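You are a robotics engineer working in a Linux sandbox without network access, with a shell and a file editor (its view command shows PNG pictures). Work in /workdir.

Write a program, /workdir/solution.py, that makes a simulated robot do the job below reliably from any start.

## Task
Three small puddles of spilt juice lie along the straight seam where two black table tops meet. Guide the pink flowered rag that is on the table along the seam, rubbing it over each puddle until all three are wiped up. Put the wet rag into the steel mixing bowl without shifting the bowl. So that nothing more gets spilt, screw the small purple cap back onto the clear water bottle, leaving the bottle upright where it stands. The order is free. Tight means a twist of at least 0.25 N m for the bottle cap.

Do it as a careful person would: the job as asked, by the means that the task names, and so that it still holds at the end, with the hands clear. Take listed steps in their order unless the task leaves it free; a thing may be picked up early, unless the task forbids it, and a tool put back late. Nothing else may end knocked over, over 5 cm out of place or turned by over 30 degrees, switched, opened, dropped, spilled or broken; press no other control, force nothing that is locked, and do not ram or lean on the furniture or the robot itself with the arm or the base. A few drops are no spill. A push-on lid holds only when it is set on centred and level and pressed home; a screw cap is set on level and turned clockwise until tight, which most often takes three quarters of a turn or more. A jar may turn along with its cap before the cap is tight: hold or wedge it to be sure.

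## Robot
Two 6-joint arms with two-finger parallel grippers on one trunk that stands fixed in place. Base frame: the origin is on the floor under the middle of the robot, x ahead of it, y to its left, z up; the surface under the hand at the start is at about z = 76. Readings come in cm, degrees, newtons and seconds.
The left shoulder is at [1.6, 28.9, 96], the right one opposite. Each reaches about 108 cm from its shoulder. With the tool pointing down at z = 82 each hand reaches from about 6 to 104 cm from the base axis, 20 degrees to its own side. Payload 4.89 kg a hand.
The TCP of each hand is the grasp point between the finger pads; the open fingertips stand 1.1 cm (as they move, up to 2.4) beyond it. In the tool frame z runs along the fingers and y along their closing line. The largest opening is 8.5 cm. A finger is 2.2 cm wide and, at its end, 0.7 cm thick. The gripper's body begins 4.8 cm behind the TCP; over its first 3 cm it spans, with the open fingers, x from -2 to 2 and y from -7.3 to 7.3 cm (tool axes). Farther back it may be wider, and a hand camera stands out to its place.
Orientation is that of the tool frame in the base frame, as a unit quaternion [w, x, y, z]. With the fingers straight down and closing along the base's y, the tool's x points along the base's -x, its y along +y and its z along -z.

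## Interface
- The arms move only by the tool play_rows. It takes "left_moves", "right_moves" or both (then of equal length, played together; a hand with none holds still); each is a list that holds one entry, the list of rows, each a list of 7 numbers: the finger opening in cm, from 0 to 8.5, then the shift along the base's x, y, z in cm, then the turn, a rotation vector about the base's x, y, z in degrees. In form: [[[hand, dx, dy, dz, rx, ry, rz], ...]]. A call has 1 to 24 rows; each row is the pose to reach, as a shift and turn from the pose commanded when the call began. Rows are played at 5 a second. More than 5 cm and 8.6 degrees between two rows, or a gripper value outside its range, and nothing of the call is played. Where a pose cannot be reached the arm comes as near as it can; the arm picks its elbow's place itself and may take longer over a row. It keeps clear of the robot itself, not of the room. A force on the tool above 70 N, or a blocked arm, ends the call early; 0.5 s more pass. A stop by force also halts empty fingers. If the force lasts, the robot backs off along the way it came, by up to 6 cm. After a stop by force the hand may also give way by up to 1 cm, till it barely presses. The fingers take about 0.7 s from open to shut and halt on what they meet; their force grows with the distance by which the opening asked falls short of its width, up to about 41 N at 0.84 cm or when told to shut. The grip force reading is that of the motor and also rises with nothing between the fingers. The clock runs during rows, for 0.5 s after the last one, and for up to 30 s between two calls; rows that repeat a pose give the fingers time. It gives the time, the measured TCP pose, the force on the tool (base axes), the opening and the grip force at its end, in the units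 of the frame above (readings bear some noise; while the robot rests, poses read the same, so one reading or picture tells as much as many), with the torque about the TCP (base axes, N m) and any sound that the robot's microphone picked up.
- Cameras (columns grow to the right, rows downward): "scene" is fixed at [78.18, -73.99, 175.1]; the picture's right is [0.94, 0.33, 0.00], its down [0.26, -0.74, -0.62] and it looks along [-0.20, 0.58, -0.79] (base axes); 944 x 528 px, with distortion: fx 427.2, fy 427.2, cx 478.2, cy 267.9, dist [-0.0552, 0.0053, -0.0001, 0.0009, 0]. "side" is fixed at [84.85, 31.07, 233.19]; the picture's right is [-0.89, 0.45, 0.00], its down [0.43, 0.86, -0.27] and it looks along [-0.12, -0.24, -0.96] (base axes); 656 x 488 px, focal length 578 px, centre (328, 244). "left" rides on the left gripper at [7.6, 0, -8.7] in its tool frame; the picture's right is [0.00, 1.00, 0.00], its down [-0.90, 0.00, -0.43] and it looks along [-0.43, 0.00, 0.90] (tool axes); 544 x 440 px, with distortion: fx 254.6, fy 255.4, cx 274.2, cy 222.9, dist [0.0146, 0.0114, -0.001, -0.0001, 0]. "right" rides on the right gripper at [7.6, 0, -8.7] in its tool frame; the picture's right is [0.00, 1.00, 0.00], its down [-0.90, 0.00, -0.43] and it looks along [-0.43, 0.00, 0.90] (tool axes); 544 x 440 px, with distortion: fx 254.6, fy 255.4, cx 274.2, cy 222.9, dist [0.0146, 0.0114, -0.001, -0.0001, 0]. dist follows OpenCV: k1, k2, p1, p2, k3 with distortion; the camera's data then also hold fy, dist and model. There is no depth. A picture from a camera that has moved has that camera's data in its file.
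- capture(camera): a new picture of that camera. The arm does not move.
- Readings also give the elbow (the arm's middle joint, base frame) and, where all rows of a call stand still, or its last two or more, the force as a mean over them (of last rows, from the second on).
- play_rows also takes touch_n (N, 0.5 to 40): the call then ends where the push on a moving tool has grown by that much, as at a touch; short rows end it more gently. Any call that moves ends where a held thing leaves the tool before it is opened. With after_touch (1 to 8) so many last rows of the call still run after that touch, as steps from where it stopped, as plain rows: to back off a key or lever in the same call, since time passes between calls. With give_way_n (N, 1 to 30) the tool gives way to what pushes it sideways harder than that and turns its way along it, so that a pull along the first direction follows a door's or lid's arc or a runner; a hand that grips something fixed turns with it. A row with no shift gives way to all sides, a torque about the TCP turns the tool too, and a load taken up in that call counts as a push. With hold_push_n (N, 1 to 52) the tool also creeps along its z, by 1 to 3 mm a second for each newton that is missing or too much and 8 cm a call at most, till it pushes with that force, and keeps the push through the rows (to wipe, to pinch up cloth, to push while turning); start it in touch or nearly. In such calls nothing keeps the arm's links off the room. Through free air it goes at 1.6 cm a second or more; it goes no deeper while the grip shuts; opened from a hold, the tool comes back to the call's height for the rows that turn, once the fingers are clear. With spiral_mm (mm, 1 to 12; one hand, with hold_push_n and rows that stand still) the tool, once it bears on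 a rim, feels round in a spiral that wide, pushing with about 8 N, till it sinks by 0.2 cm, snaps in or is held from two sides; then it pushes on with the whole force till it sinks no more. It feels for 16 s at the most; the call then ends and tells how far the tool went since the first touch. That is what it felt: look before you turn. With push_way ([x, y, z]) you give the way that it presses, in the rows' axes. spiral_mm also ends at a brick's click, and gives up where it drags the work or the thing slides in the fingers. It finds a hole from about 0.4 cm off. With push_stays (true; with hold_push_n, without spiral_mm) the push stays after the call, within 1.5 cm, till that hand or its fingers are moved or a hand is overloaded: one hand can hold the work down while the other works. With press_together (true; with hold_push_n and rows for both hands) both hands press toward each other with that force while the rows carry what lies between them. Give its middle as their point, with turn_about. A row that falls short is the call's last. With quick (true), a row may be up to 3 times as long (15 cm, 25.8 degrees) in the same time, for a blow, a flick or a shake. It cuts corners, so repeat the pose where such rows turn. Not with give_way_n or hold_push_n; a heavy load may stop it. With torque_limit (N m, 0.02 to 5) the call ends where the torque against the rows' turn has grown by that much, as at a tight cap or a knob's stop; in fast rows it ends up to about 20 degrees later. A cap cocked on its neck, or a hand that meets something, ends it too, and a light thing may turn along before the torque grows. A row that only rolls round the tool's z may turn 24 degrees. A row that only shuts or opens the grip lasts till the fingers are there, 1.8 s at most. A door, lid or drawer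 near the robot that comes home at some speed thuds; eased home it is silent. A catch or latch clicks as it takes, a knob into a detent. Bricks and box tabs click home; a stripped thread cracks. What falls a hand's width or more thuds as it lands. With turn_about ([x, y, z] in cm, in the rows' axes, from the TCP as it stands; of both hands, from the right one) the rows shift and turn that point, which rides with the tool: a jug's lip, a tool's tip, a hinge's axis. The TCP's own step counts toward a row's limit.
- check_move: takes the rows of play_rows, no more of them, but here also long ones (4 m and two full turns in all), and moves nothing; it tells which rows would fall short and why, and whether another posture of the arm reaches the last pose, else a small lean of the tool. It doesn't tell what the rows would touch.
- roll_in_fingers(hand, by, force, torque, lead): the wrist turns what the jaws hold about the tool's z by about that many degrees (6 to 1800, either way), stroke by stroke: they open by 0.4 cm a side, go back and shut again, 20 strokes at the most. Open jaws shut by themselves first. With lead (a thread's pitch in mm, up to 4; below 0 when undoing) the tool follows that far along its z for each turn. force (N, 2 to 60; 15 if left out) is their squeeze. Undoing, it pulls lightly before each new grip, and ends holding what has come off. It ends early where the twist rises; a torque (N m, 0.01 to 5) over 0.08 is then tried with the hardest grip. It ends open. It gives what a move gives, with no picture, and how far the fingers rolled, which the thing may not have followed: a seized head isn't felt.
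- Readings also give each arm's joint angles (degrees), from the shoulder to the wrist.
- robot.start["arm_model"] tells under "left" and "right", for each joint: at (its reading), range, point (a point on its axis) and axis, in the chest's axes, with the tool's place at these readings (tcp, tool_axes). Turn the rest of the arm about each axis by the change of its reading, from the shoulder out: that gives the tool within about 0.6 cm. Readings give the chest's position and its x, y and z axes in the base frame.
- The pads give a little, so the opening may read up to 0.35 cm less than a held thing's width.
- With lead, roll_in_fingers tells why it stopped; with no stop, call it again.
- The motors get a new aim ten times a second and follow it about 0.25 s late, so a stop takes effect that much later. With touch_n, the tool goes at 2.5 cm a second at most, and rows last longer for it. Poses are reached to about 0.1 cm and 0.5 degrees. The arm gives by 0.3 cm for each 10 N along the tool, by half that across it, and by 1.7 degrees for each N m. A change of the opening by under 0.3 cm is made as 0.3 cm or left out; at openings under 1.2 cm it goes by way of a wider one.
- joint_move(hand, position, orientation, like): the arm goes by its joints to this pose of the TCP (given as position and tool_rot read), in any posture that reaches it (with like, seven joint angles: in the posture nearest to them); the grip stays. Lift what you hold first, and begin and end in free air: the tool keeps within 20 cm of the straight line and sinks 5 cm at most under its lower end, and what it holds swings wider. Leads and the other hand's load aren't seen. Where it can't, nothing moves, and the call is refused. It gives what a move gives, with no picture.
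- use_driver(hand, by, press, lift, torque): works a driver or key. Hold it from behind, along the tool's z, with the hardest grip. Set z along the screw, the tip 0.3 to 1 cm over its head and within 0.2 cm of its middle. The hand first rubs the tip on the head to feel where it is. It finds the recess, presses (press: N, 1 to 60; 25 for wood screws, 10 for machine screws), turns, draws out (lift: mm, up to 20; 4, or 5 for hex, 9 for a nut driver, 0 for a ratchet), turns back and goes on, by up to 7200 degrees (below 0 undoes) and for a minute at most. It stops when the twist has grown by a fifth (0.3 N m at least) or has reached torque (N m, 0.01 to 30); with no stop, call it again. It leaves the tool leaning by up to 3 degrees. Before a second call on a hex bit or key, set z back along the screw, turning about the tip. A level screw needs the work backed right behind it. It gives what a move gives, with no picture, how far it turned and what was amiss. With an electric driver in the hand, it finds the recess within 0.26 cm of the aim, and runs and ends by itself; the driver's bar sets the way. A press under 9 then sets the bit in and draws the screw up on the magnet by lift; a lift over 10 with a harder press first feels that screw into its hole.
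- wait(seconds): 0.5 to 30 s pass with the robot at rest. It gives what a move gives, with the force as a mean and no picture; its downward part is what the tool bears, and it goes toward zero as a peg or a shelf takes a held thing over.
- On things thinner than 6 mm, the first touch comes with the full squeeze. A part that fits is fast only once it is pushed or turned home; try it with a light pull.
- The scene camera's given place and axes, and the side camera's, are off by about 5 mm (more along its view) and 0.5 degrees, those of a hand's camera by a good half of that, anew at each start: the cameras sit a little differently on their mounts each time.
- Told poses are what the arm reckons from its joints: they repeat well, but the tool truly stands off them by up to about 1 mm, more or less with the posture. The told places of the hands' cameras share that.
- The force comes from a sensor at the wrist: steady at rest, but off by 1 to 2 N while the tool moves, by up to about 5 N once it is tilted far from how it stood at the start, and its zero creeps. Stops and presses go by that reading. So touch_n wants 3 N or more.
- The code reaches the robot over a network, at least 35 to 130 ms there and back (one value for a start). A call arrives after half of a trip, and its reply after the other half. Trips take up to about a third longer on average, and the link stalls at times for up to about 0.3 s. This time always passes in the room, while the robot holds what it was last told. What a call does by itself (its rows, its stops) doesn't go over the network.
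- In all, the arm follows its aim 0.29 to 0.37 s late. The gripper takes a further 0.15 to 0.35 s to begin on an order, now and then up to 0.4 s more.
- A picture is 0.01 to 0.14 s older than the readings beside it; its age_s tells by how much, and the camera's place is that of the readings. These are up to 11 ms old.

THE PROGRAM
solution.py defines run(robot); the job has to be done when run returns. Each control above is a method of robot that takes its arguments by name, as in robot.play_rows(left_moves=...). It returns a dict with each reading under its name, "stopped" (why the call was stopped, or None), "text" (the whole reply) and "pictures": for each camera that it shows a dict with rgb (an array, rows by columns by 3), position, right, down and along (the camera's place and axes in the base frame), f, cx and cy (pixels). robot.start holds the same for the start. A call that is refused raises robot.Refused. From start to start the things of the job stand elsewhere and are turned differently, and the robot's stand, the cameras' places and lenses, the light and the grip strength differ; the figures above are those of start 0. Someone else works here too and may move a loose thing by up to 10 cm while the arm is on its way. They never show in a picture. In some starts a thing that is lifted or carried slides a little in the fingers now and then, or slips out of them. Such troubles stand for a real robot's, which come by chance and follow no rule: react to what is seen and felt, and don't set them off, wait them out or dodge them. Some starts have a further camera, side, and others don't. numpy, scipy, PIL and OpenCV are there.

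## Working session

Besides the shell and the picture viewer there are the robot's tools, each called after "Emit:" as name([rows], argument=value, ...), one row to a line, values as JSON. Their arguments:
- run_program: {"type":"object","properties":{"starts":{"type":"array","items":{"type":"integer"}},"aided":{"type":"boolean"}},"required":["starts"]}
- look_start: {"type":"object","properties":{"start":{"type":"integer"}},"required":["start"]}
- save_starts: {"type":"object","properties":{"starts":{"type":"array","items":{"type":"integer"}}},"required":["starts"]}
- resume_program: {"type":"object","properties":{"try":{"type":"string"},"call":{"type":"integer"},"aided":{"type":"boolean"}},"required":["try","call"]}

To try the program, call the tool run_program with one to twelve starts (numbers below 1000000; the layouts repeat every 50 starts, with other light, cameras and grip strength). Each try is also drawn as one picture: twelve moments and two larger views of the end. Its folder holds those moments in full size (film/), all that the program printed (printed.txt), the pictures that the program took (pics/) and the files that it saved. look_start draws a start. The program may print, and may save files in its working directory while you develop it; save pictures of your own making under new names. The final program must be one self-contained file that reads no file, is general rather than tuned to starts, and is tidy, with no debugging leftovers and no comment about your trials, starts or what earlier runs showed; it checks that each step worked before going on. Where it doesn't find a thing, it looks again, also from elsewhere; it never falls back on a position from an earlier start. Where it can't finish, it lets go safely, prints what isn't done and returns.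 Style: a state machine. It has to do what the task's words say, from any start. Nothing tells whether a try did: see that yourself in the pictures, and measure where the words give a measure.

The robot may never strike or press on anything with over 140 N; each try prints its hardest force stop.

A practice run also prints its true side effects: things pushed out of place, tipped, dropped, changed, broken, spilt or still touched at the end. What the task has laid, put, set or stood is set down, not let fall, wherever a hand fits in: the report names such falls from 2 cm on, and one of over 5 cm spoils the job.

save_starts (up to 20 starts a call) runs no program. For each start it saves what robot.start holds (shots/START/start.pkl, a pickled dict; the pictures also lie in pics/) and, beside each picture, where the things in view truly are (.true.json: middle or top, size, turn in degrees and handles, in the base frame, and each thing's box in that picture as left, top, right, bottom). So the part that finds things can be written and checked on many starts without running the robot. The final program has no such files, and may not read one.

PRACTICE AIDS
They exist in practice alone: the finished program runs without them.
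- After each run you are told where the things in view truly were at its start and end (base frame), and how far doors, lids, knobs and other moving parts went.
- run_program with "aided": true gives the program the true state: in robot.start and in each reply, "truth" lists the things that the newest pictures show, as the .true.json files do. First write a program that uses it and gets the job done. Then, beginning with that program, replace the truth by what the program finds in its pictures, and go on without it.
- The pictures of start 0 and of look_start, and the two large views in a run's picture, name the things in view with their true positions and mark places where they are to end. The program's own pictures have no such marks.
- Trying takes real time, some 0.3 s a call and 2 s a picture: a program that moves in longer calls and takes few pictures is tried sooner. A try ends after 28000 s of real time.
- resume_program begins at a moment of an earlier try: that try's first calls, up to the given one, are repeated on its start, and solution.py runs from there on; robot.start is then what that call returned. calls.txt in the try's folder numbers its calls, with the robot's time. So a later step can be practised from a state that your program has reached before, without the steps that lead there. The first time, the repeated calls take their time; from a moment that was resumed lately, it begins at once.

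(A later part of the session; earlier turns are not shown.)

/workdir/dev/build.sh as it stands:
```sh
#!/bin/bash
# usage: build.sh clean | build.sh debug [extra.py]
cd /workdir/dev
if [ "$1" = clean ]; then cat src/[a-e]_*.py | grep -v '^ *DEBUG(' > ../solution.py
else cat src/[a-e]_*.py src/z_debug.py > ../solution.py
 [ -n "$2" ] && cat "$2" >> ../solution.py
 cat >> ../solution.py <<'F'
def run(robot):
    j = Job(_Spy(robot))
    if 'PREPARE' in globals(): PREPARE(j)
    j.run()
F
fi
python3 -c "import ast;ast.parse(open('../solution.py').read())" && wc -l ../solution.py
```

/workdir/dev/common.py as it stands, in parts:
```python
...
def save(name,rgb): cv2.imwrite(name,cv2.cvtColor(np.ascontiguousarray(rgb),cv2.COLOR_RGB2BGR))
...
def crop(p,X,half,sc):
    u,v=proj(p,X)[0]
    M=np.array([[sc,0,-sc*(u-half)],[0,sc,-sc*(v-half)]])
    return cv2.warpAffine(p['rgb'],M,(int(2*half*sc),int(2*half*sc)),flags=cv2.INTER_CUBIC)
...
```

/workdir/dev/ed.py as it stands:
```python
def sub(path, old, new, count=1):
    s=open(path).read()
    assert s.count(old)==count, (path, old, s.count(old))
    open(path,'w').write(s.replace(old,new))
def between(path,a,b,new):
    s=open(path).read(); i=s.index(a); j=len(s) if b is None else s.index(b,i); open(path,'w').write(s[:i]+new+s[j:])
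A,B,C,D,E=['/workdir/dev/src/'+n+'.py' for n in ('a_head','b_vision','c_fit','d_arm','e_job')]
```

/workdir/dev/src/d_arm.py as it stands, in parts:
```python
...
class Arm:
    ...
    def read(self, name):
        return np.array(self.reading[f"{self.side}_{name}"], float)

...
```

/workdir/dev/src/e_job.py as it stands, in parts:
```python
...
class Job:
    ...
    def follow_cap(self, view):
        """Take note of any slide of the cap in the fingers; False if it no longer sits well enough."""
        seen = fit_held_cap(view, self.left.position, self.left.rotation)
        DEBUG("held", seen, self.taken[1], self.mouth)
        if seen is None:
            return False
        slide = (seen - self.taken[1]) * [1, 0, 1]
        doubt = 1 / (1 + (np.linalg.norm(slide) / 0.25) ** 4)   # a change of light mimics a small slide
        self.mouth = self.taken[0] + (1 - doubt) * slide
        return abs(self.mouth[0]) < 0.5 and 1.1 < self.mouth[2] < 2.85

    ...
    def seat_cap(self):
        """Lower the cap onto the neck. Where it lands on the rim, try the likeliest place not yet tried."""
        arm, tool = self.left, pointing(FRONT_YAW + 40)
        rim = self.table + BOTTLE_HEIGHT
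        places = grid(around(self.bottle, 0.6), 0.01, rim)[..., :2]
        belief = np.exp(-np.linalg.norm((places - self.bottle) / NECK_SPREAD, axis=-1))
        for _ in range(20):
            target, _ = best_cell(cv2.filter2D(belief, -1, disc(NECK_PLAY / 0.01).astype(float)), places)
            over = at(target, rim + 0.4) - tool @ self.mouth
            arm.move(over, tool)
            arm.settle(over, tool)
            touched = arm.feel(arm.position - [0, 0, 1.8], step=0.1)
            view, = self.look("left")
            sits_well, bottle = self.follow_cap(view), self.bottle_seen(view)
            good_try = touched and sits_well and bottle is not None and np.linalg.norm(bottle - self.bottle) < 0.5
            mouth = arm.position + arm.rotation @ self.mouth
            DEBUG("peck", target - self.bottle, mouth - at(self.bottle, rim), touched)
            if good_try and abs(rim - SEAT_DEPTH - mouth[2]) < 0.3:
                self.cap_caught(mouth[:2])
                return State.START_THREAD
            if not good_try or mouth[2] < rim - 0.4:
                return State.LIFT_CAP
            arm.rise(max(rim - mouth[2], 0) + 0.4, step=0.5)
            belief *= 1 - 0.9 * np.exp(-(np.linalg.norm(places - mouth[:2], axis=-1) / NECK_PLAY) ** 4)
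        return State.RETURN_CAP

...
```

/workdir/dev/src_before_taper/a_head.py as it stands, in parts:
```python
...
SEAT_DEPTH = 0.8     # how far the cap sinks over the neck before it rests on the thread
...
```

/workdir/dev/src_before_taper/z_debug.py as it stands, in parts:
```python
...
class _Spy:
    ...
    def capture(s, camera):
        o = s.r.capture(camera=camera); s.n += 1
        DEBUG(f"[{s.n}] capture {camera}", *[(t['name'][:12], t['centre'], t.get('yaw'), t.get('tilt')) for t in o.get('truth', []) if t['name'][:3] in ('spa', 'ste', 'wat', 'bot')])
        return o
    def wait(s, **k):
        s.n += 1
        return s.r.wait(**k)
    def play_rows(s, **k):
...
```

```bash
cd /workdir && sed -n 96,130p runs/045_start68/log.txt | cut -c1-330; echo; sed -n 100,125p runs/045_start69/log.txt | cut -c1-330
```

```text
   label [87.041 46.281  3.178] 1.0 15.0
fit 160.0 [87.041 46.281]
axis [87.274 46.093 -0.291 -0.098] [ 0.006  0.021  0.002 -0.03  -0.001  0.006 -0.007  0.004] [-0.02  0.    2.4 ] 76.04
[58] capture left ('spare flower', [91.3, -37.1, 76.7], None, None) ('steel mixing', [51.9, 3.0, 82.2], -97.0, 0) ('water bottle', [87.2, 46.1, 87.8], 38.0, 0) ('bottle cap', [87.3, 46.3, 101.5], 160.0, 0)
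held [-0.195 -0.139  2.59 ] [-0.245 -0.189  2.822] [-0.02  0.    2.4 ]
===== seat_cap
[59] 86.5 l 4x[0.0, -0.04, -0.28, -0.68, -0.32, 0.15, -30.19]  -> [87.28, 46.12, 102.24] yaw 129.9 lean [-0.2, 0.2] F [0.4, 0.4, 0.2] T [-0.04, 0.06, 0.01] w 3.04 g 33.6 
[60] 90.7 l 18x[0.0, 0.0, 0.0, -1.8, 0.0, 0.0, 0.0] {'touch_n': 3} -> [87.26, 46.1, 100.78] yaw 129.9 lean [-0.3, 0.1] F [0.4, 0.3, 1.1] T [-0.05, 0.02, 0.01] w 3.04 g 33.7 STOP stopped in row 18 (left hand): the force on the tool changed by as much as was asked; the commanded pose now l
[61] capture left ('spare flower', [91.3, -37.1, 76.7], None, None) ('steel mixing', [51.9, 3.0, 82.2], -97.0, 0) ('water bottle', [87.3, 46.0, 87.8], 38.0, 0) ('bottle cap', [87.3, 46.0, 99.4], 130.0, 0)
held [-0.173 -0.174  2.529] [-0.245 -0.189  2.822] [0.002 0.    2.296]
   label [87.254 46.339  3.187] 1.0 15.0
bottle seen [ 0.092 -0.04 ]
peck [ 0. -0.] [-0.007 -0.009 -0.961] True
===== start_thread
[62] 93.6 l 8x[0.0, 0.0, 0.0, 0.0, 0.0, 0.0, 0.0] {'hold_push_n': 12.0} -> [87.25, 46.06, 100.77] yaw 129.9 lean [-0.0, 0.3] F [0.2, 0.3, 12.7] T [-0.05, 0.11, 0.0] w 3.04 g 33.8 
[63] 97.6 l 16x[0.0, 0.0, 0.0, 0.0, 0.0, 0.0, -80.0] {'hold_push_n': 12.0, 'torque_limit': 0.15, 'turn_about': [0.006573997238108294, -0.016553073145477753, -2.2012889653964565]} -> [87.29, 46.05, 100.71] yaw 50.2 lean [0.3, 0.1] F [-0.6, 0.3, 10.3] T [-0.03, 0.11, 0.02] w 3.04 g 34.0 
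[64] 99.6 l 6x[0.0, 0.0, 0.0, 0.0, 0.0, 0.0, 0.0] {'hold_push_n': 1.5} -> [87.27, 46.04, 100.71] yaw 50.1 lean [0.3, 0.1] F [0.1, 0.3, 2.9] T [0.0, 0.07, 0.0] w 3.04 g 33.2 
[65] 101.5 l 4x[3.8, 0.0, 0.0, 0.0, 0.0, 0.0, 0.0]  -> [87.28, 46.04, 100.7] yaw 50.1 lean [0.3, 0.1] F [0.2, 0.2, -0.3] T [-0.02, 0.04, 0.01] w 3.84 g 0.1 
[66] 102.6 l 1x[3.8, -0.01, 0.04, 2.19, -0.15, 0.31, 0.0]  -> [87.23, 46.14, 102.83] yaw 50.1 lean [-0.2, -0.2] F [0.1, 0.3, -0.5] T [-0.04, 0.03, -0.03] w 3.84 g 0.0 
===== run_down
[67] 106.2 l 14x[3.8, 0.04, -0.06, 0.01, 0.29, 0.09, 109.95]  -> [87.28, 46.08, 102.81] yaw 160.2 lean [-0.2, -0.4] F [0.0, 0.1, 0.1] T [-0.01, -0.02, -0.01] w 3.84 g 0.1 
[68] 108.3 l 4x[0.0, 0.0, 0.0, 0.0, 0.0, 0.0, 0.0]  -> [87.28, 46.08, 102.81] yaw 160.2 lean [-0.2, -0.4] F [0.1, 0.3, 0.0] T [-0.03, 0.0, -0.01] w 0.0 g 27.6 
[69] capture left ('spare flower', [91.3, -37.1, 76.7], None, None) ('steel mixing', [51.9, 3.0, 82.2], -97.0, 0) ('water bottle', [86.0, 46.8, 87.8], 37.0, 0) ('bottle cap', [86.0, 46.8, 99.4], 50.0, 0)
   label [85.896 47.067  3.159] 0.9333333333333333 15.0
bottle seen [-1.13   0.793]
[70] 109.7 l 1x[0.0, -1.14, 0.8, 0.03, 0.0, 0.0, 0.0]  -> [86.17, 46.83, 102.82] yaw 160.2 lean [-0.2, -0.4] F [0.5, 0.3, -0.2] T [-0.03, 0.07, 0.0] w 0.0 g 27.6 
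[71] 111.7 l 9x[0.0, 0.0, 0.0, -1.2, 0.0, 0.0, 0.0] {'touch_n': 3} -> [86.25, 46.85, 102.39] yaw 160.2 lean [-0.2, -0.4] F [0.0, 0.4, 1.1] T [-0.06, 0.03, 0.0] w 0.0 g 23.8 STOP stopped in row 7 (left hand): the force on the tool changed by as much as was asked; the commanded pose now li
top -0.05000000000001703
[72] 113.1 l 3x[0.0, -0.11, 0.04, -0.72, 0.43, -0.19, 0.0] {'turn_about': [0, 0, -2.3]} -> [86.11, 46.89, 102.36] yaw 160.2 lean [0.3, 0.3] F [1.5, 0.0, 12.0] T [-0.05, 0.05, 0.01] w 0.0 g 23.9 
[73] 114.5 l 3x[0.0, 0.01, -0.03, -1.17, -0.3, 0.28, 0.0] {'turn_about': [0, 0, -2.3]} -> [86.11, 46.87, 102.29] yaw 160.1 lean [0.6, 0.1] F [0.2, -0.5, 33.7] T [-0.04, 0.0, -0.01] w 0.0 g 23.9 
[74] 122.2 l 23x[0.0, 0.0, 0.0, 0.0, 0.0, 0.0, -140.0] {'torque_limit': 0.11} -> [86.06, 46.91, 102.2] yaw 20.3 lean [0.5, 0.2] F [-3.0, 0.0, 29.5] T [-0.07, 0.19, 0.02] w 0.0 g 24.2 
twist 30 0.11 False 219.5802475056303
[75] 123.6 l 3x[0.0, 0.08, -0.03, 0.69, -0.21, 0.54, -0.0]  -> [86.16, 46.85, 102.22] yaw 20.3 lean [-0.2, 0.1] F [-1.7, 0.4, 17.5] T [-0.07, 0.06, 0.01] w 0.0 g 24.4 
[76] 125.0 l 3x[0.0, -0.02, 0.03, 0.67, -0.07, -0.25, -0.0]  -> [86.12, 46.85, 102.24] yaw 20.3 lean [-0.2, 0.2] F [-0.9, 0.3, 7.9] T [-0.04, 0.06, 0.01] w 0.0 g 23.8 
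[77] 126.4 l 3x[0.0, 0.02, 0.03, 0.65, -0.21, -0.15, -0.0]  -> [86.15, 46.91, 102.49] yaw 19.8 lean [0.0, -0.2] F [0.0, 0.3, 0.0] T [-0.05, 0.0, 0.01] w 0.0 g 27.2 

[59] capture left ('spare flower', [91.3, -37.1, 76.7], None, None) ('steel mixing', [65.6, -0.4, 82.2], -86.0, 0) ('water bottle', [87.2, 46.1, 87.8], 38.0, 0) ('bottle cap', [87.2, 46.9, 100.9], 160.0, 0)
held [-0.15   0.229  2.608] [-0.157  0.14   2.226] [0.022 0.    2.41 ]
===== seat_cap
[60] 82.5 l 4x[0.0, 0.11, -0.93, -0.32, -0.16, 0.2, -30.08]  -> [87.2, 46.04, 102.69] yaw 129.8 lean [0.3, 0.0] F [-0.5, 0.2, -0.1] T [-0.03, -0.06, -0.02] w 3.04 g 31.2 
[61] 83.4 l 1x[0.0, 0.05, 0.04, 0.05, 0.0, 0.0, 0.0]  -> [87.23, 46.15, 102.67] yaw 129.8 lean [0.3, 0.0] F [0.0, 0.0, -0.1] T [0.0, 0.0, -0.01] w 3.04 g 31.1 
[62] 84.2 l 1x[0.0, 0.02, -0.07, 0.07, 0.0, 0.0, 0.0]  -> [87.27, 46.01, 102.79] yaw 129.8 lean [0.1, -0.0] F [-0.2, 0.3, 0.1] T [-0.05, -0.02, -0.02] w 3.04 g 32.1 
[63] 85.0 l 1x[0.0, -0.02, 0.07, -0.05, 0.0, 0.0, 0.0]  -> [87.25, 46.14, 102.72] yaw 129.8 lean [0.1, -0.0] F [-0.2, -0.3, 0.1] T [0.04, -0.02, -0.01] w 3.04 g 31.7 
[64] 85.9 l 1x[0.0, 0.0, -0.06, 0.02, 0.0, 0.0, 0.0]  -> [87.25, 46.13, 102.73] yaw 129.8 lean [0.3, 0.0] F [-0.2, -0.3, -0.1] T [0.05, -0.03, 0.01] w 3.04 g 32.4 
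[65] 86.7 l 1x[0.0, 0.0, -0.05, 0.01, 0.0, 0.0, 0.0]  -> [87.28, 46.0, 102.83] yaw 129.8 lean [0.3, 0.0] F [-0.3, 0.1, -0.4] T [-0.01, -0.04, -0.01] w 3.04 g 31.8 
[66] 87.5 l 1x[0.0, -0.03, 0.08, -0.09, 0.0, 0.0, 0.0]  -> [87.2, 46.14, 102.66] yaw 129.8 lean [0.1, -0.0] F [-0.1, -0.3, -0.2] T [0.05, -0.03, -0.01] w 3.04 g 31.6 
[67] 88.4 l 1x[0.0, 0.05, -0.06, 0.08, 0.0, 0.0, 0.0]  -> [87.25, 46.01, 102.79] yaw 129.8 lean [0.3, 0.0] F [0.0, 0.3, -0.2] T [-0.04, -0.01, -0.01] w 3.04 g 31.6 
[68] 90.5 l 18x[0.0, 0.0, 0.0, -1.8, 0.0, 0.0, 0.0] {'touch_n': 3} -> [87.22, 46.01, 102.35] yaw 129.8 lean [0.2, 0.1] F [0.2, 0.3, 0.8] T [-0.03, 0.01, 0.0] w 3.04 g 31.8 STOP stopped in row 8 (left hand): the force on the tool changed by as much as was asked; the commanded pose now li
[69] capture left ('spare flower', [91.3, -37.1, 76.7], None, None) ('steel mixing', [65.6, -0.4, 82.2], -86.0, 0) ('water bottle', [87.2, 46.1, 87.8], 38.0, 0) ('bottle cap', [87.3, 45.9, 100.2], 130.0, 0)
held [-0.159  0.164  2.623] [-0.157  0.14   2.226] [0.028 0.    2.732]
   label [86.615 46.545  3.326] 0.95 15.0
bottle seen [0.005 0.04 ]
peck [ 0. -0.] [-0.03  -0.065 -0.013] True
[70] 91.8 l 1x[0.0, 0.0, 0.0, 0.41, 0.0, 0.0, 0.0]  -> [87.25, 46.01, 102.76] yaw 129.8 lean [0.3, 0.0] F [-0.1, 0.5, -0.5] T [-0.07, -0.03, -0.01] w 3.04 g 31.1 
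[71] 92.6 l 1x[0.0, 0.02, 0.15, 0.0, -0.01, 0.26, 0.16]  -> [87.3, 46.17, 102.76] yaw 129.9 lean [-0.4, 0.3] F [0.0, 0.1, -0.2] T [0.0, -0.01, 0.0] w 3.04 g 32.2 
[72] 94.7 l 18x[0.0, 0.0, 0.0, -1.8, 0.0, 0.0, 0.0] {'touch_n': 3} -> [87.33, 46.2, 102.33] yaw 129.9 lean [-0.4, 0.3] F [0.0, -0.2, 0.4] T [0.02, -0.02, 0.0] w 3.04 g 32.3 STOP stopped in row 8 (left hand): the force on the tool changed by as much as was asked; the commanded pose now li
[73] capture left ('spare flower', [91.3, -37.1, 76.7], None, None) ('steel mixing', [65.6, -0.4, 82.2], -86.0, 0) ('water bottle', [87.2, 46.1, 87.8], 38.0, 0) ('bottle cap', [87.4, 46.0, 100.2], 130.0, 0)
held [-0.178  0.184  2.662] [-0.157  0.14   2.226] [0.021 0.    2.753]
   label [86.609 46.523  3.328] 0.9333333333333333 15.0
bottle seen [-0.     0.019]
peck [0.01 0.08] [ 0.044  0.151 -0.083] True
[74] 96.0 l 1x[0.0, 0.0, 0.0, 0.48, 0.0, 0.0, 0.0]  -> [87.3, 46.19, 102.75] yaw 129.9 lean [-0.4, 0.3] F [0.0, 0.0, 0.0] T [0.0, 0.0, -0.01] w 3.04 g 31.4 
```

```bash
cd /workdir && sed -n 58,72p runs/045_start68/calls.txt | cut -c1-200; cat > solution.py <<'F'
import numpy as np
def run(robot):
    def show(tag):
        o = robot.capture(camera="left")
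        print(tag, o["left_position"], o["left_width"], [(t['name'][:12], t['centre'], t.get('yaw'), t.get('tilt')) for t in o.get('truth', []) if t['name'][:3] in ('wat', 'bot')])
    show("start")
    robot.play_rows(left_moves=[[[3.8,0,0,0,0,0,0]]*4]); show("opened")
    robot.play_rows(left_moves=[[[3.8,-0.01,0.04,2.19,-0.15,0.31,0]]]); show("risen")
    robot.play_rows(left_moves=[[[3.8,0,0,0,0,0,110*k/14] for k in range(1,15)]]); show("turned")
    robot.play_rows(left_moves=[[[0,0,0,0,0,0,0]]*4]); show("shut")
F
```

```text
58 84.7 s capture
59 86.5 s play_rows
60 90.7 s play_rows
61 90.8 s capture
62 93.6 s play_rows
63 97.6 s play_rows
64 99.6 s play_rows
65 101.5 s play_rows
66 102.6 s play_rows
67 106.2 s play_rows
68 108.3 s play_rows
69 108.5 s capture
70 109.7 s play_rows
71 111.7 s play_rows
72 113.1 s play_rows
```

Emit:
resume_program(try="045_start68", call=64, aided=true)

```text
start 68: the program crashed; ended at 100 s after 1 calls; force stops 0; side effects: bottle/cap is still touched; picture: runs/046_start68/film.png
truly, at the start (base frame, cm): spare flowered rag middle [91.3, -37.1, 76.7], its own corners [[92.7, -22.9, 76.1], [85.5, -37.9, 76.2], [89.2, -50.9, 76.2], [94.5, -35.6, 78.5]], 41% lying open; steel mixing bowl middle [51.9, 3.0, 82.2], turned -97.0 degrees; water bottle middle [87.2, 46.1, 87.8], turned 38.0 degrees; bucket lid middle [55.6, 55.3, 103.8], turned 90.0 degrees; red bucket middle [55.6, 55.3, 88.8], turned 90.0 degrees; bottle cap middle [57.0, 27.0, 76.7], turned 90.0 degrees
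truly, at the end (base frame, cm): spare flowered rag middle [91.3, -37.1, 76.7], its own corners [[92.7, -22.9, 76.1], [85.5, -37.9, 76.2], [89.2, -50.9, 76.2], [94.5, -35.6, 78.5]], 41% lying open; steel mixing bowl middle [51.9, 3.0, 82.2], turned -97.0 degrees; water bottle middle [87.3, 46.0, 87.8], turned 37.0 degrees; bottle cap middle [87.3, 46.0, 99.4], turned 50.0 degrees; carton lid middle [86.9, 64.6, 103.3], turned to -0.0 degrees (shut 0.0, open 115.0); decorating set carton middle [86.9, 64.8, 98.5], turned 90.0 degrees; berry filling pail lid middle [75.3, 65.2, 93.6], turned 82.0 degrees; glaze pail middle [94.2, 64.5, 84.6], turned 32.0 degrees; berry filling pail middle [75.3, 65.2, 84.6], turned 82.0 degrees; bucket lid middle [55.6, 55.3, 103.8], turned 90.0 degrees; birthday candle pack middle [76.7, 25.8, 76.9], turned 90.0 degrees; red bucket middle [55.6, 55.3, 88.8], turned 90.0 degrees; torn wrapper middle [82.1, 16.3, 76.0], its own corners [[84.1, 12.7, 76.0], [82.9, 20.4, 76.0], [80.1, 20.0, 76.1], [81.3, 12.3, 76.0]], 100% lying open; rear old tape scrap middle [94.5, 9.4, 79.0], turned 34.0 degrees; tape dispenser middle [101.9, 9.9, 81.1], turned 124.0 degrees
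truly, parts that move: carton lid turns from 0 (shut) to 115 (open) degrees: -0 at the start, -0 to -0 on the way, -0 at the end
Traceback (most recent call last):
  File "solution.py", line 6, in run
    show("start")
    ~~~~^^^^^^^^^
  File "solution.py", line 5, in show
    print(tag, o["left_position"], o["left_width"], [(t['name'][:12], t['centre'], t.get('yaw'), t.get('tilt')) for t in o.get('truth', []) if t['name'][:3] in ('wat', 'bot')])
               ~^^^^^^^^^^^^^^^^^
KeyError: 'left_position'
```

```bash
cd /workdir && sed -i 's/o\["left_position"\], o\["left_width"\], //' solution.py
```

```text
(no output)
```

Emit:
resume_program(try="045_start68", call=64, aided=true)

```text
start 68: the program ran to its end; ended at 109 s after 9 calls; force stops 0; side effects: none; picture: runs/047_start68/film.png
truly, at the start (base frame, cm): spare flowered rag middle [91.3, -37.1, 76.7], its own corners [[92.7, -22.9, 76.1], [85.5, -37.9, 76.2], [89.2, -50.9, 76.2], [94.5, -35.6, 78.5]], 41% lying open; steel mixing bowl middle [51.9, 3.0, 82.2], turned -97.0 degrees; water bottle middle [87.2, 46.1, 87.8], turned 38.0 degrees; bucket lid middle [55.6, 55.3, 103.8], turned 90.0 degrees; red bucket middle [55.6, 55.3, 88.8], turned 90.0 degrees; bottle cap middle [57.0, 27.0, 76.7], turned 90.0 degrees
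truly, at the end (base frame, cm): spare flowered rag middle [91.3, -37.1, 76.7], its own corners [[92.7, -22.9, 76.1], [85.5, -37.9, 76.2], [89.2, -50.9, 76.2], [94.5, -35.6, 78.5]], 41% lying open; steel mixing bowl middle [51.9, 3.0, 82.2], turned -97.0 degrees; water bottle middle [86.1, 46.8, 87.8], turned 37.0 degrees; bottle cap middle [86.1, 46.8, 99.4], turned 50.0 degrees; carton lid middle [86.9, 64.6, 103.3], turned to -0.0 degrees (shut 0.0, open 115.0); decorating set carton middle [86.9, 64.8, 98.5], turned 90.0 degrees; berry filling pail lid middle [75.3, 65.2, 93.6], turned 82.0 degrees; glaze pail middle [94.2, 64.5, 84.6], turned 32.0 degrees; berry filling pail middle [75.3, 65.2, 84.6], turned 82.0 degrees; bucket lid middle [55.6, 55.3, 103.8], turned 90.0 degrees; birthday candle pack middle [76.7, 25.8, 76.9], turned 90.0 degrees; red bucket middle [55.6, 55.3, 88.8], turned 90.0 degrees; torn wrapper middle [82.1, 16.3, 76.0], its own corners [[84.1, 12.7, 76.0], [82.9, 20.4, 76.0], [80.1, 20.0, 76.1], [81.3, 12.3, 76.0]], 100% lying open; rear old tape scrap middle [94.5, 9.4, 79.0], turned 34.0 degrees
truly, parts that move: carton lid turns from 0 (shut) to 115 (open) degrees: -0 at the start, -0 to -0 on the way, -0 at the end
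start [('water bottle', [87.3, 46.0, 87.8], 37.0, 0), ('bottle cap', [87.3, 46.0, 99.4], 50.0, 0)]
opened [('water bottle', [86.8, 46.4, 87.8], 37.0, 1), ('bottle cap', [87.0, 46.2, 99.4], 50.0, 1)]
risen [('water bottle', [86.1, 46.8, 87.8], 37.0, 0), ('bottle cap', [86.1, 46.8, 99.4], 50.0, 0)]
turned [('water bottle', [86.1, 46.8, 87.8], 37.0, 0), ('bottle cap', [86.1, 46.8, 99.4], 50.0, 0)]
shut [('water bottle', [86.1, 46.8, 87.8], 37.0, 0), ('bottle cap', [86.1, 46.8, 99.4], 50.0, 0)]
```

```bash
cd /workdir && cat runs/047_start68/printed.txt; dev/build.sh debug
```

```text
start [('water bottle', [87.3, 46.0, 87.8], 37.0, 0), ('bottle cap', [87.3, 46.0, 99.4], 50.0, 0)]
opened [('water bottle', [86.8, 46.4, 87.8], 37.0, 1), ('bottle cap', [87.0, 46.2, 99.4], 50.0, 1)]
risen [('water bottle', [86.1, 46.8, 87.8], 37.0, 0), ('bottle cap', [86.1, 46.8, 99.4], 50.0, 0)]
turned [('water bottle', [86.1, 46.8, 87.8], 37.0, 0), ('bottle cap', [86.1, 46.8, 99.4], 50.0, 0)]
shut [('water bottle', [86.1, 46.8, 87.8], 37.0, 0), ('bottle cap', [86.1, 46.8, 99.4], 50.0, 0)]
1438 ../solution.py
```

```bash
cd /workdir && cat > solution.py <<'F'
import numpy as np
def run(robot):
    def show(tag, r=None):
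        o = robot.capture(camera="left")
        print(tag, r and (r["time_s"], r["left_contact_force"], r["left_width"]), [(t['name'][:12], t['centre'], t.get('yaw'), t.get('tilt')) for t in o.get('truth', []) if t['name'][:3] in ('wat', 'bot')])
    show("start")
    show("open", robot.play_rows(left_moves=[[[8.0,0,0,0,0,0,0]]*1]))
    for k in range(6):
        show("wait", robot.wait(seconds=0.5))
F
```

```text
(no output)
```

Emit:
resume_program(try="045_start68", call=64, aided=true)

```text
start 68: the program ran to its end; ended at 109 s after 15 calls; force stops 0; side effects: bottle/cap is still touched; picture: runs/048_start68/film.png
truly, at the start (base frame, cm): spare flowered rag middle [91.3, -37.1, 76.7], its own corners [[92.7, -22.9, 76.1], [85.5, -37.9, 76.2], [89.2, -50.9, 76.2], [94.5, -35.6, 78.5]], 41% lying open; steel mixing bowl middle [51.9, 3.0, 82.2], turned -97.0 degrees; water bottle middle [87.2, 46.1, 87.8], turned 38.0 degrees; bucket lid middle [55.6, 55.3, 103.8], turned 90.0 degrees; red bucket middle [55.6, 55.3, 88.8], turned 90.0 degrees; bottle cap middle [57.0, 27.0, 76.7], turned 90.0 degrees
truly, at the end (base frame, cm): spare flowered rag middle [91.3, -37.1, 76.7], its own corners [[92.7, -22.9, 76.1], [85.5, -37.9, 76.2], [89.2, -50.9, 76.2], [94.5, -35.6, 78.5]], 41% lying open; steel mixing bowl middle [51.9, 3.0, 82.2], turned -97.0 degrees; water bottle middle [85.4, 47.6, 87.8], turned 37.0 degrees; bottle cap middle [85.4, 47.5, 99.4], turned 50.0 degrees; carton lid middle [86.9, 64.6, 103.3], turned to -0.0 degrees (shut 0.0, open 115.0); decorating set carton middle [86.9, 64.8, 98.5], turned 90.0 degrees; berry filling pail lid middle [75.3, 65.2, 93.6], turned 82.0 degrees; glaze pail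 middle [94.2, 64.5, 84.6], turned 32.0 degrees; berry filling pail middle [75.3, 65.2, 84.6], turned 82.0 degrees; bucket lid middle [55.6, 55.3, 103.8], turned 90.0 degrees; birthday candle pack middle [76.7, 25.8, 76.9], turned 90.0 degrees; red bucket middle [55.6, 55.3, 88.8], turned 90.0 degrees; torn wrapper middle [82.1, 16.3, 76.0], its own corners [[84.1, 12.7, 76.0], [82.9, 20.4, 76.0], [80.1, 20.0, 76.1], [81.3, 12.3, 76.0]], 100% lying open; rear old tape scrap middle [94.5, 9.4, 79.0], turned 34.0 degrees; tape dispenser middle [101.9, 9.9, 81.1], turned 124.0 degrees
truly, parts that move: carton lid turns from 0 (shut) to 115 (open) degrees: -0 at the start, -0 to -0 on the way, -0 at the end
start None [('water bottle', [87.3, 46.0, 87.8], 37.0, 0), ('bottle cap', [87.3, 46.0, 99.4], 50.0, 0)]
open (101.5, [0.2, 0.2, 0.2], 7.95) [('water bottle', [85.4, 47.6, 87.8], 37.0, 0), ('bottle cap', [85.4, 47.5, 99.4], 50.0, 0)]
wait (102.8, [0.1, 0.2, 0.1], 7.95) [('water bottle', [85.4, 47.6, 87.8], 37.0, 0), ('bottle cap', [85.4, 47.5, 99.4], 50.0, 0)]
wait (104.0, [0.2, 0.3, 0.2], 7.95) [('water bottle', [85.4, 47.6, 87.8], 37.0, 0), ('bottle cap', [85.4, 47.5, 99.4], 50.0, 0)]
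wait (105.3, [0.2, 0.2, 0.0], 7.95) [('water bottle', [85.4, 47.6, 87.8], 37.0, 0), ('bottle cap', [85.4, 47.5, 99.4], 50.0, 0)]
wait (106.8, [0.2, 0.2, 0.2], 7.95) [('water bottle', [85.4, 47.6, 87.8], 37.0, 0), ('bottle cap', [85.4, 47.5, 99.4], 50.0, 0)]
wait (108.0, [0.3, 0.5, 0.2], 7.95) [('water bottle', [85.4, 47.6, 87.8], 37.0, 0), ('bottle cap', [85.4, 47.5, 99.4], 50.0, 0)]
wait (109.3, [0.3, 0.2, 0.3], 7.95) [('water bottle', [85.4, 47.6, 87.8], 37.0, 0), ('bottle cap', [85.4, 47.5, 99.4], 50.0, 0)]
```

```bash
cd /workdir && dev/build.sh debug
```

```text
1438 ../solution.py
```

```bash
cd /workdir && ls runs/048_start68/pics runs/047_start68/pics | head -40; python3 - <<'F'
from PIL import Image
import glob
fs=sorted(glob.glob('runs/048_start68/pics/*left.png'))[:3]+sorted(glob.glob('runs/047_start68/pics/*left.png'))[:4]
print(fs)
ims=[Image.open(f).crop((150,120,400,330)).resize((500,420),Image.LANCZOS) for f in fs]
W=Image.new('RGB',(2000,840))
for i,im in enumerate(ims): W.paste(im,((i if i<3 else i-3)*500,0 if i<3 else 420))
W.save('/tmp/stuck.png')
F
```

```text
runs/047_start68/pics:
082_left.json
082_left.png
084_left.json
084_left.png
087_left.json
087_left.png
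089_left.json
089_left.png
092_left.json
092_left.png

runs/048_start68/pics:
082_left.json
082_left.png
084_left.json
084_left.png
087_left.json
087_left.png
089_left.json
089_left.png
091_left.json
091_left.png
093_left.json
093_left.png
095_left.json
095_left.png
098_left.json
098_left.png
['runs/048_start68/pics/082_left.png', 'runs/048_start68/pics/084_left.png', 'runs/048_start68/pics/087_left.png', 'runs/047_start68/pics/082_left.png', 'runs/047_start68/pics/084_left.png', 'runs/047_start68/pics/087_left.png', 'runs/047_start68/pics/089_left.png']
```

View /tmp/stuck.png

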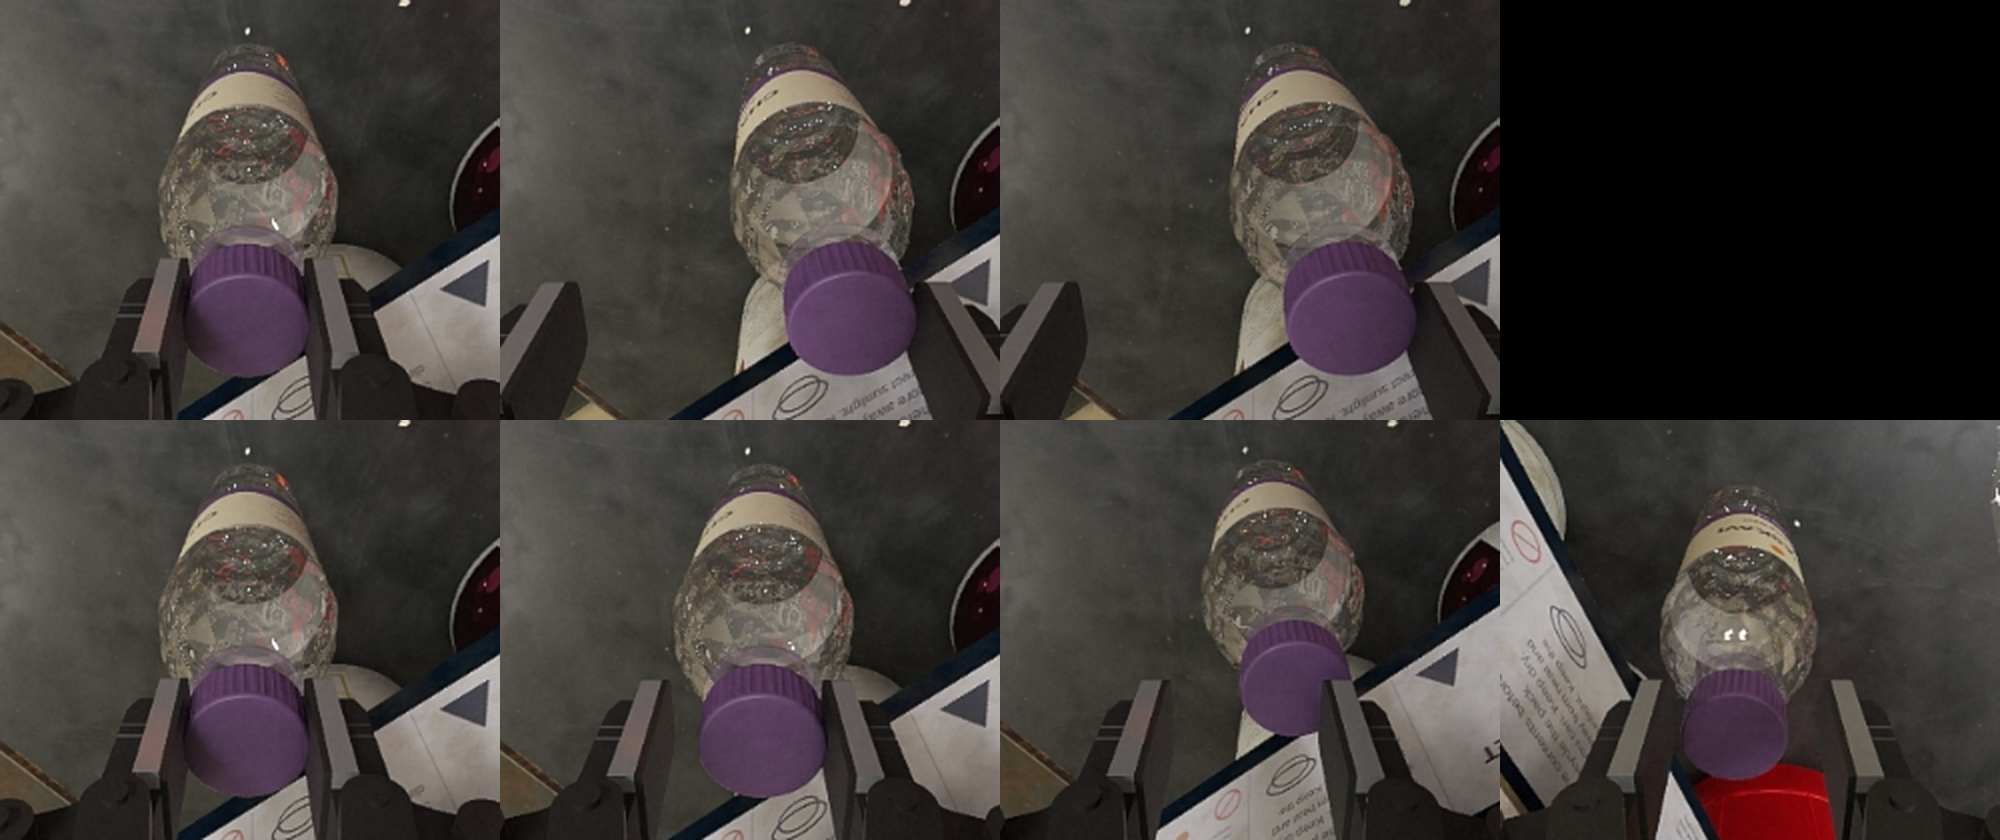

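```bash
cd /workdir && cat > dev/t50.py <<'F'
import re,glob,numpy as np
np.set_printoptions(suppress=True,precision=2,linewidth=200)
num=lambda s:[np.array(x.split(),float) for x in re.findall(r'\[([^\]]*)\]',s)]
rows=[]
for f in sorted(glob.glob('/workdir/runs/04[0-5]_start*/log.txt')):
    run=int(f.split('/')[-2][:3])
    t0=None;last=None;out=[]
    for l in open(f):
        if l.startswith('===== take_cap'): t0=None
        if l.startswith('held') and 'None' not in l:
            v=num(l)
            if len(v)<3: continue
            if t0 is None: t0=v[2]
            last=v
        if l.startswith('peck') and last is not None and run>=41:
            d=num(l)[1][2]
            slide=(last[0]-last[1])*[1,0,1]
            doubt=1/(1+(np.linalg.norm(slide)/.25)**4)
            out.append((d,d-doubt*slide[2],slide[2],slide[0]))
    if out:
        print(f.split('/')[-2],' | '.join('%.2f %.2f (sz %.2f sx %.2f)'%o for o in out[:1]+out[-1:]))
        rows+=out
rows=np.array(rows)
s=rows[rows[:,0]<-0.55]; r=rows[rows[:,0]>=-0.55]
print('seated',len(s),s[:,:2].mean(0),s[:,:2].std(0),s[:,:2].min(0),s[:,:2].max(0))
print('rim',len(r),r[:,:2].mean(0),r[:,:2].std(0),r[:,:2].min(0),r[:,:2].max(0))
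F
python3 dev/t50.py
```

```text
041_start52 -0.77 -0.85 (sz 0.08 sx -0.01) | -0.77 -0.85 (sz 0.08 sx -0.01)
041_start55 0.01 -0.05 (sz 0.06 sx 0.04) | -0.74 -0.81 (sz 0.07 sx 0.04)
045_start62 -0.00 -0.13 (sz 0.16 sx -0.09) | -0.78 -0.88 (sz 0.11 sx -0.06)
045_start63 0.01 0.01 (sz -0.00 sx 0.02) | -0.76 -0.78 (sz 0.02 sx 0.01)
045_start64 -0.26 -0.15 (sz -0.22 sx -0.12) | -1.05 -0.94 (sz -0.20 sx -0.14)
045_start65 -0.74 -0.83 (sz 0.09 sx -0.01) | -0.74 -0.83 (sz 0.09 sx -0.01)
045_start66 -0.93 -0.81 (sz -0.13 sx 0.02) | -0.93 -0.81 (sz -0.13 sx 0.02)
045_start67 -0.20 -0.11 (sz -0.27 sx -0.13) | -0.93 -0.86 (sz -0.34 sx -0.13)
045_start68 -0.96 -0.87 (sz -0.29 sx 0.07) | -0.96 -0.87 (sz -0.29 sx 0.07)
045_start69 -0.01 -0.07 (sz 0.40 sx -0.00) | -0.75 -0.81 (sz 0.38 sx -0.03)
045_start70 -0.78 -0.83 (sz 0.05 sx 0.06) | -0.78 -0.83 (sz 0.05 sx 0.06)
045_start71 -0.75 -0.81 (sz 0.06 sx 0.00) | -0.75 -0.81 (sz 0.06 sx 0.00)
045_start72 -0.78 -0.88 (sz 0.10 sx 0.02) | -0.78 -0.88 (sz 0.10 sx 0.02)
045_start73 0.02 0.02 (sz -0.00 sx 0.15) | -0.75 -0.75 (sz 0.00 sx 0.14)
seated 14 [-0.82 -0.84] [0.1  0.05] [-1.05 -0.94] [-0.74 -0.75]
rim 21 [-0.05 -0.08] [0.09 0.06] [-0.28 -0.17] [0.03 0.03]
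```

```bash
cd /workdir/dev && python3 - <<'F'
from ed import *
sub(E,"""        doubt = 1 / (1 + (np.linalg.norm(slide) / 0.25) ** 4)   # a change of light mimics a small slide
        self.mouth = self.taken[0] + (1 - doubt) * slide
""","""        doubt = 1 / (1 + (np.linalg.norm(slide) / 0.25) ** 4)   # a change of light mimics a small slide sideways
        self.mouth = self.taken[0] + slide * [1 - doubt, 0, 1]
""")
sub(E,"""            if good_try and abs(rim - SEAT_DEPTH - mouth[2]) < 0.3:
""","""            if good_try and -0.25 < rim - SEAT_DEPTH - mouth[2] < 0.45:
""")
F
./build.sh clean; cd ..; awk 'length>120{print FILENAME": "FNR}' solution.py; grep -n 'DEBUG\|truth\|open(' solution.py; python3 -m pyflakes solution.py 2>&1 | head; python3 - <<'F'
import ast,re,collections
src=open('/workdir/solution.py').read()
t=ast.parse(src)
names=collections.Counter(re.findall(r'[A-Za-z_]\w*',src))
for n in ast.walk(t):
    if isinstance(n,(ast.FunctionDef,ast.ClassDef)) and names[n.name]<2 and n.name.upper() not in names: print('unused def',n.name)
    if isinstance(n,ast.Name) and isinstance(n.ctx,ast.Store) and names[n.id]<2 and n.id!='_': print('unused name',n.id,n.lineno)
# locals stored but never loaded
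for f in ast.walk(t):
    if isinstance(f,ast.FunctionDef):
        st={n.id for n in ast.walk(f) if isinstance(n,ast.Name) and isinstance(n.ctx,ast.Store)}
        ld={n.id for n in ast.walk(f) if isinstance(n,ast.Name) and isinstance(n.ctx,ast.Load)}
        args={a.arg for a in f.args.args}-{'self'}
        if (st|args)-ld-{'_'}: print(f.name,(st|args)-ld-{'_'})
attrs=collections.Counter((n.attr,type(n.ctx).__name__) for n in ast.walk(t) if isinstance(n,ast.Attribute))
print([a for a,c in attrs if c=='Store' and not attrs[(a,'Load')]])
F
```

```text
1379 ../solution.py
python3.13: No module named pyflakes
[]
```

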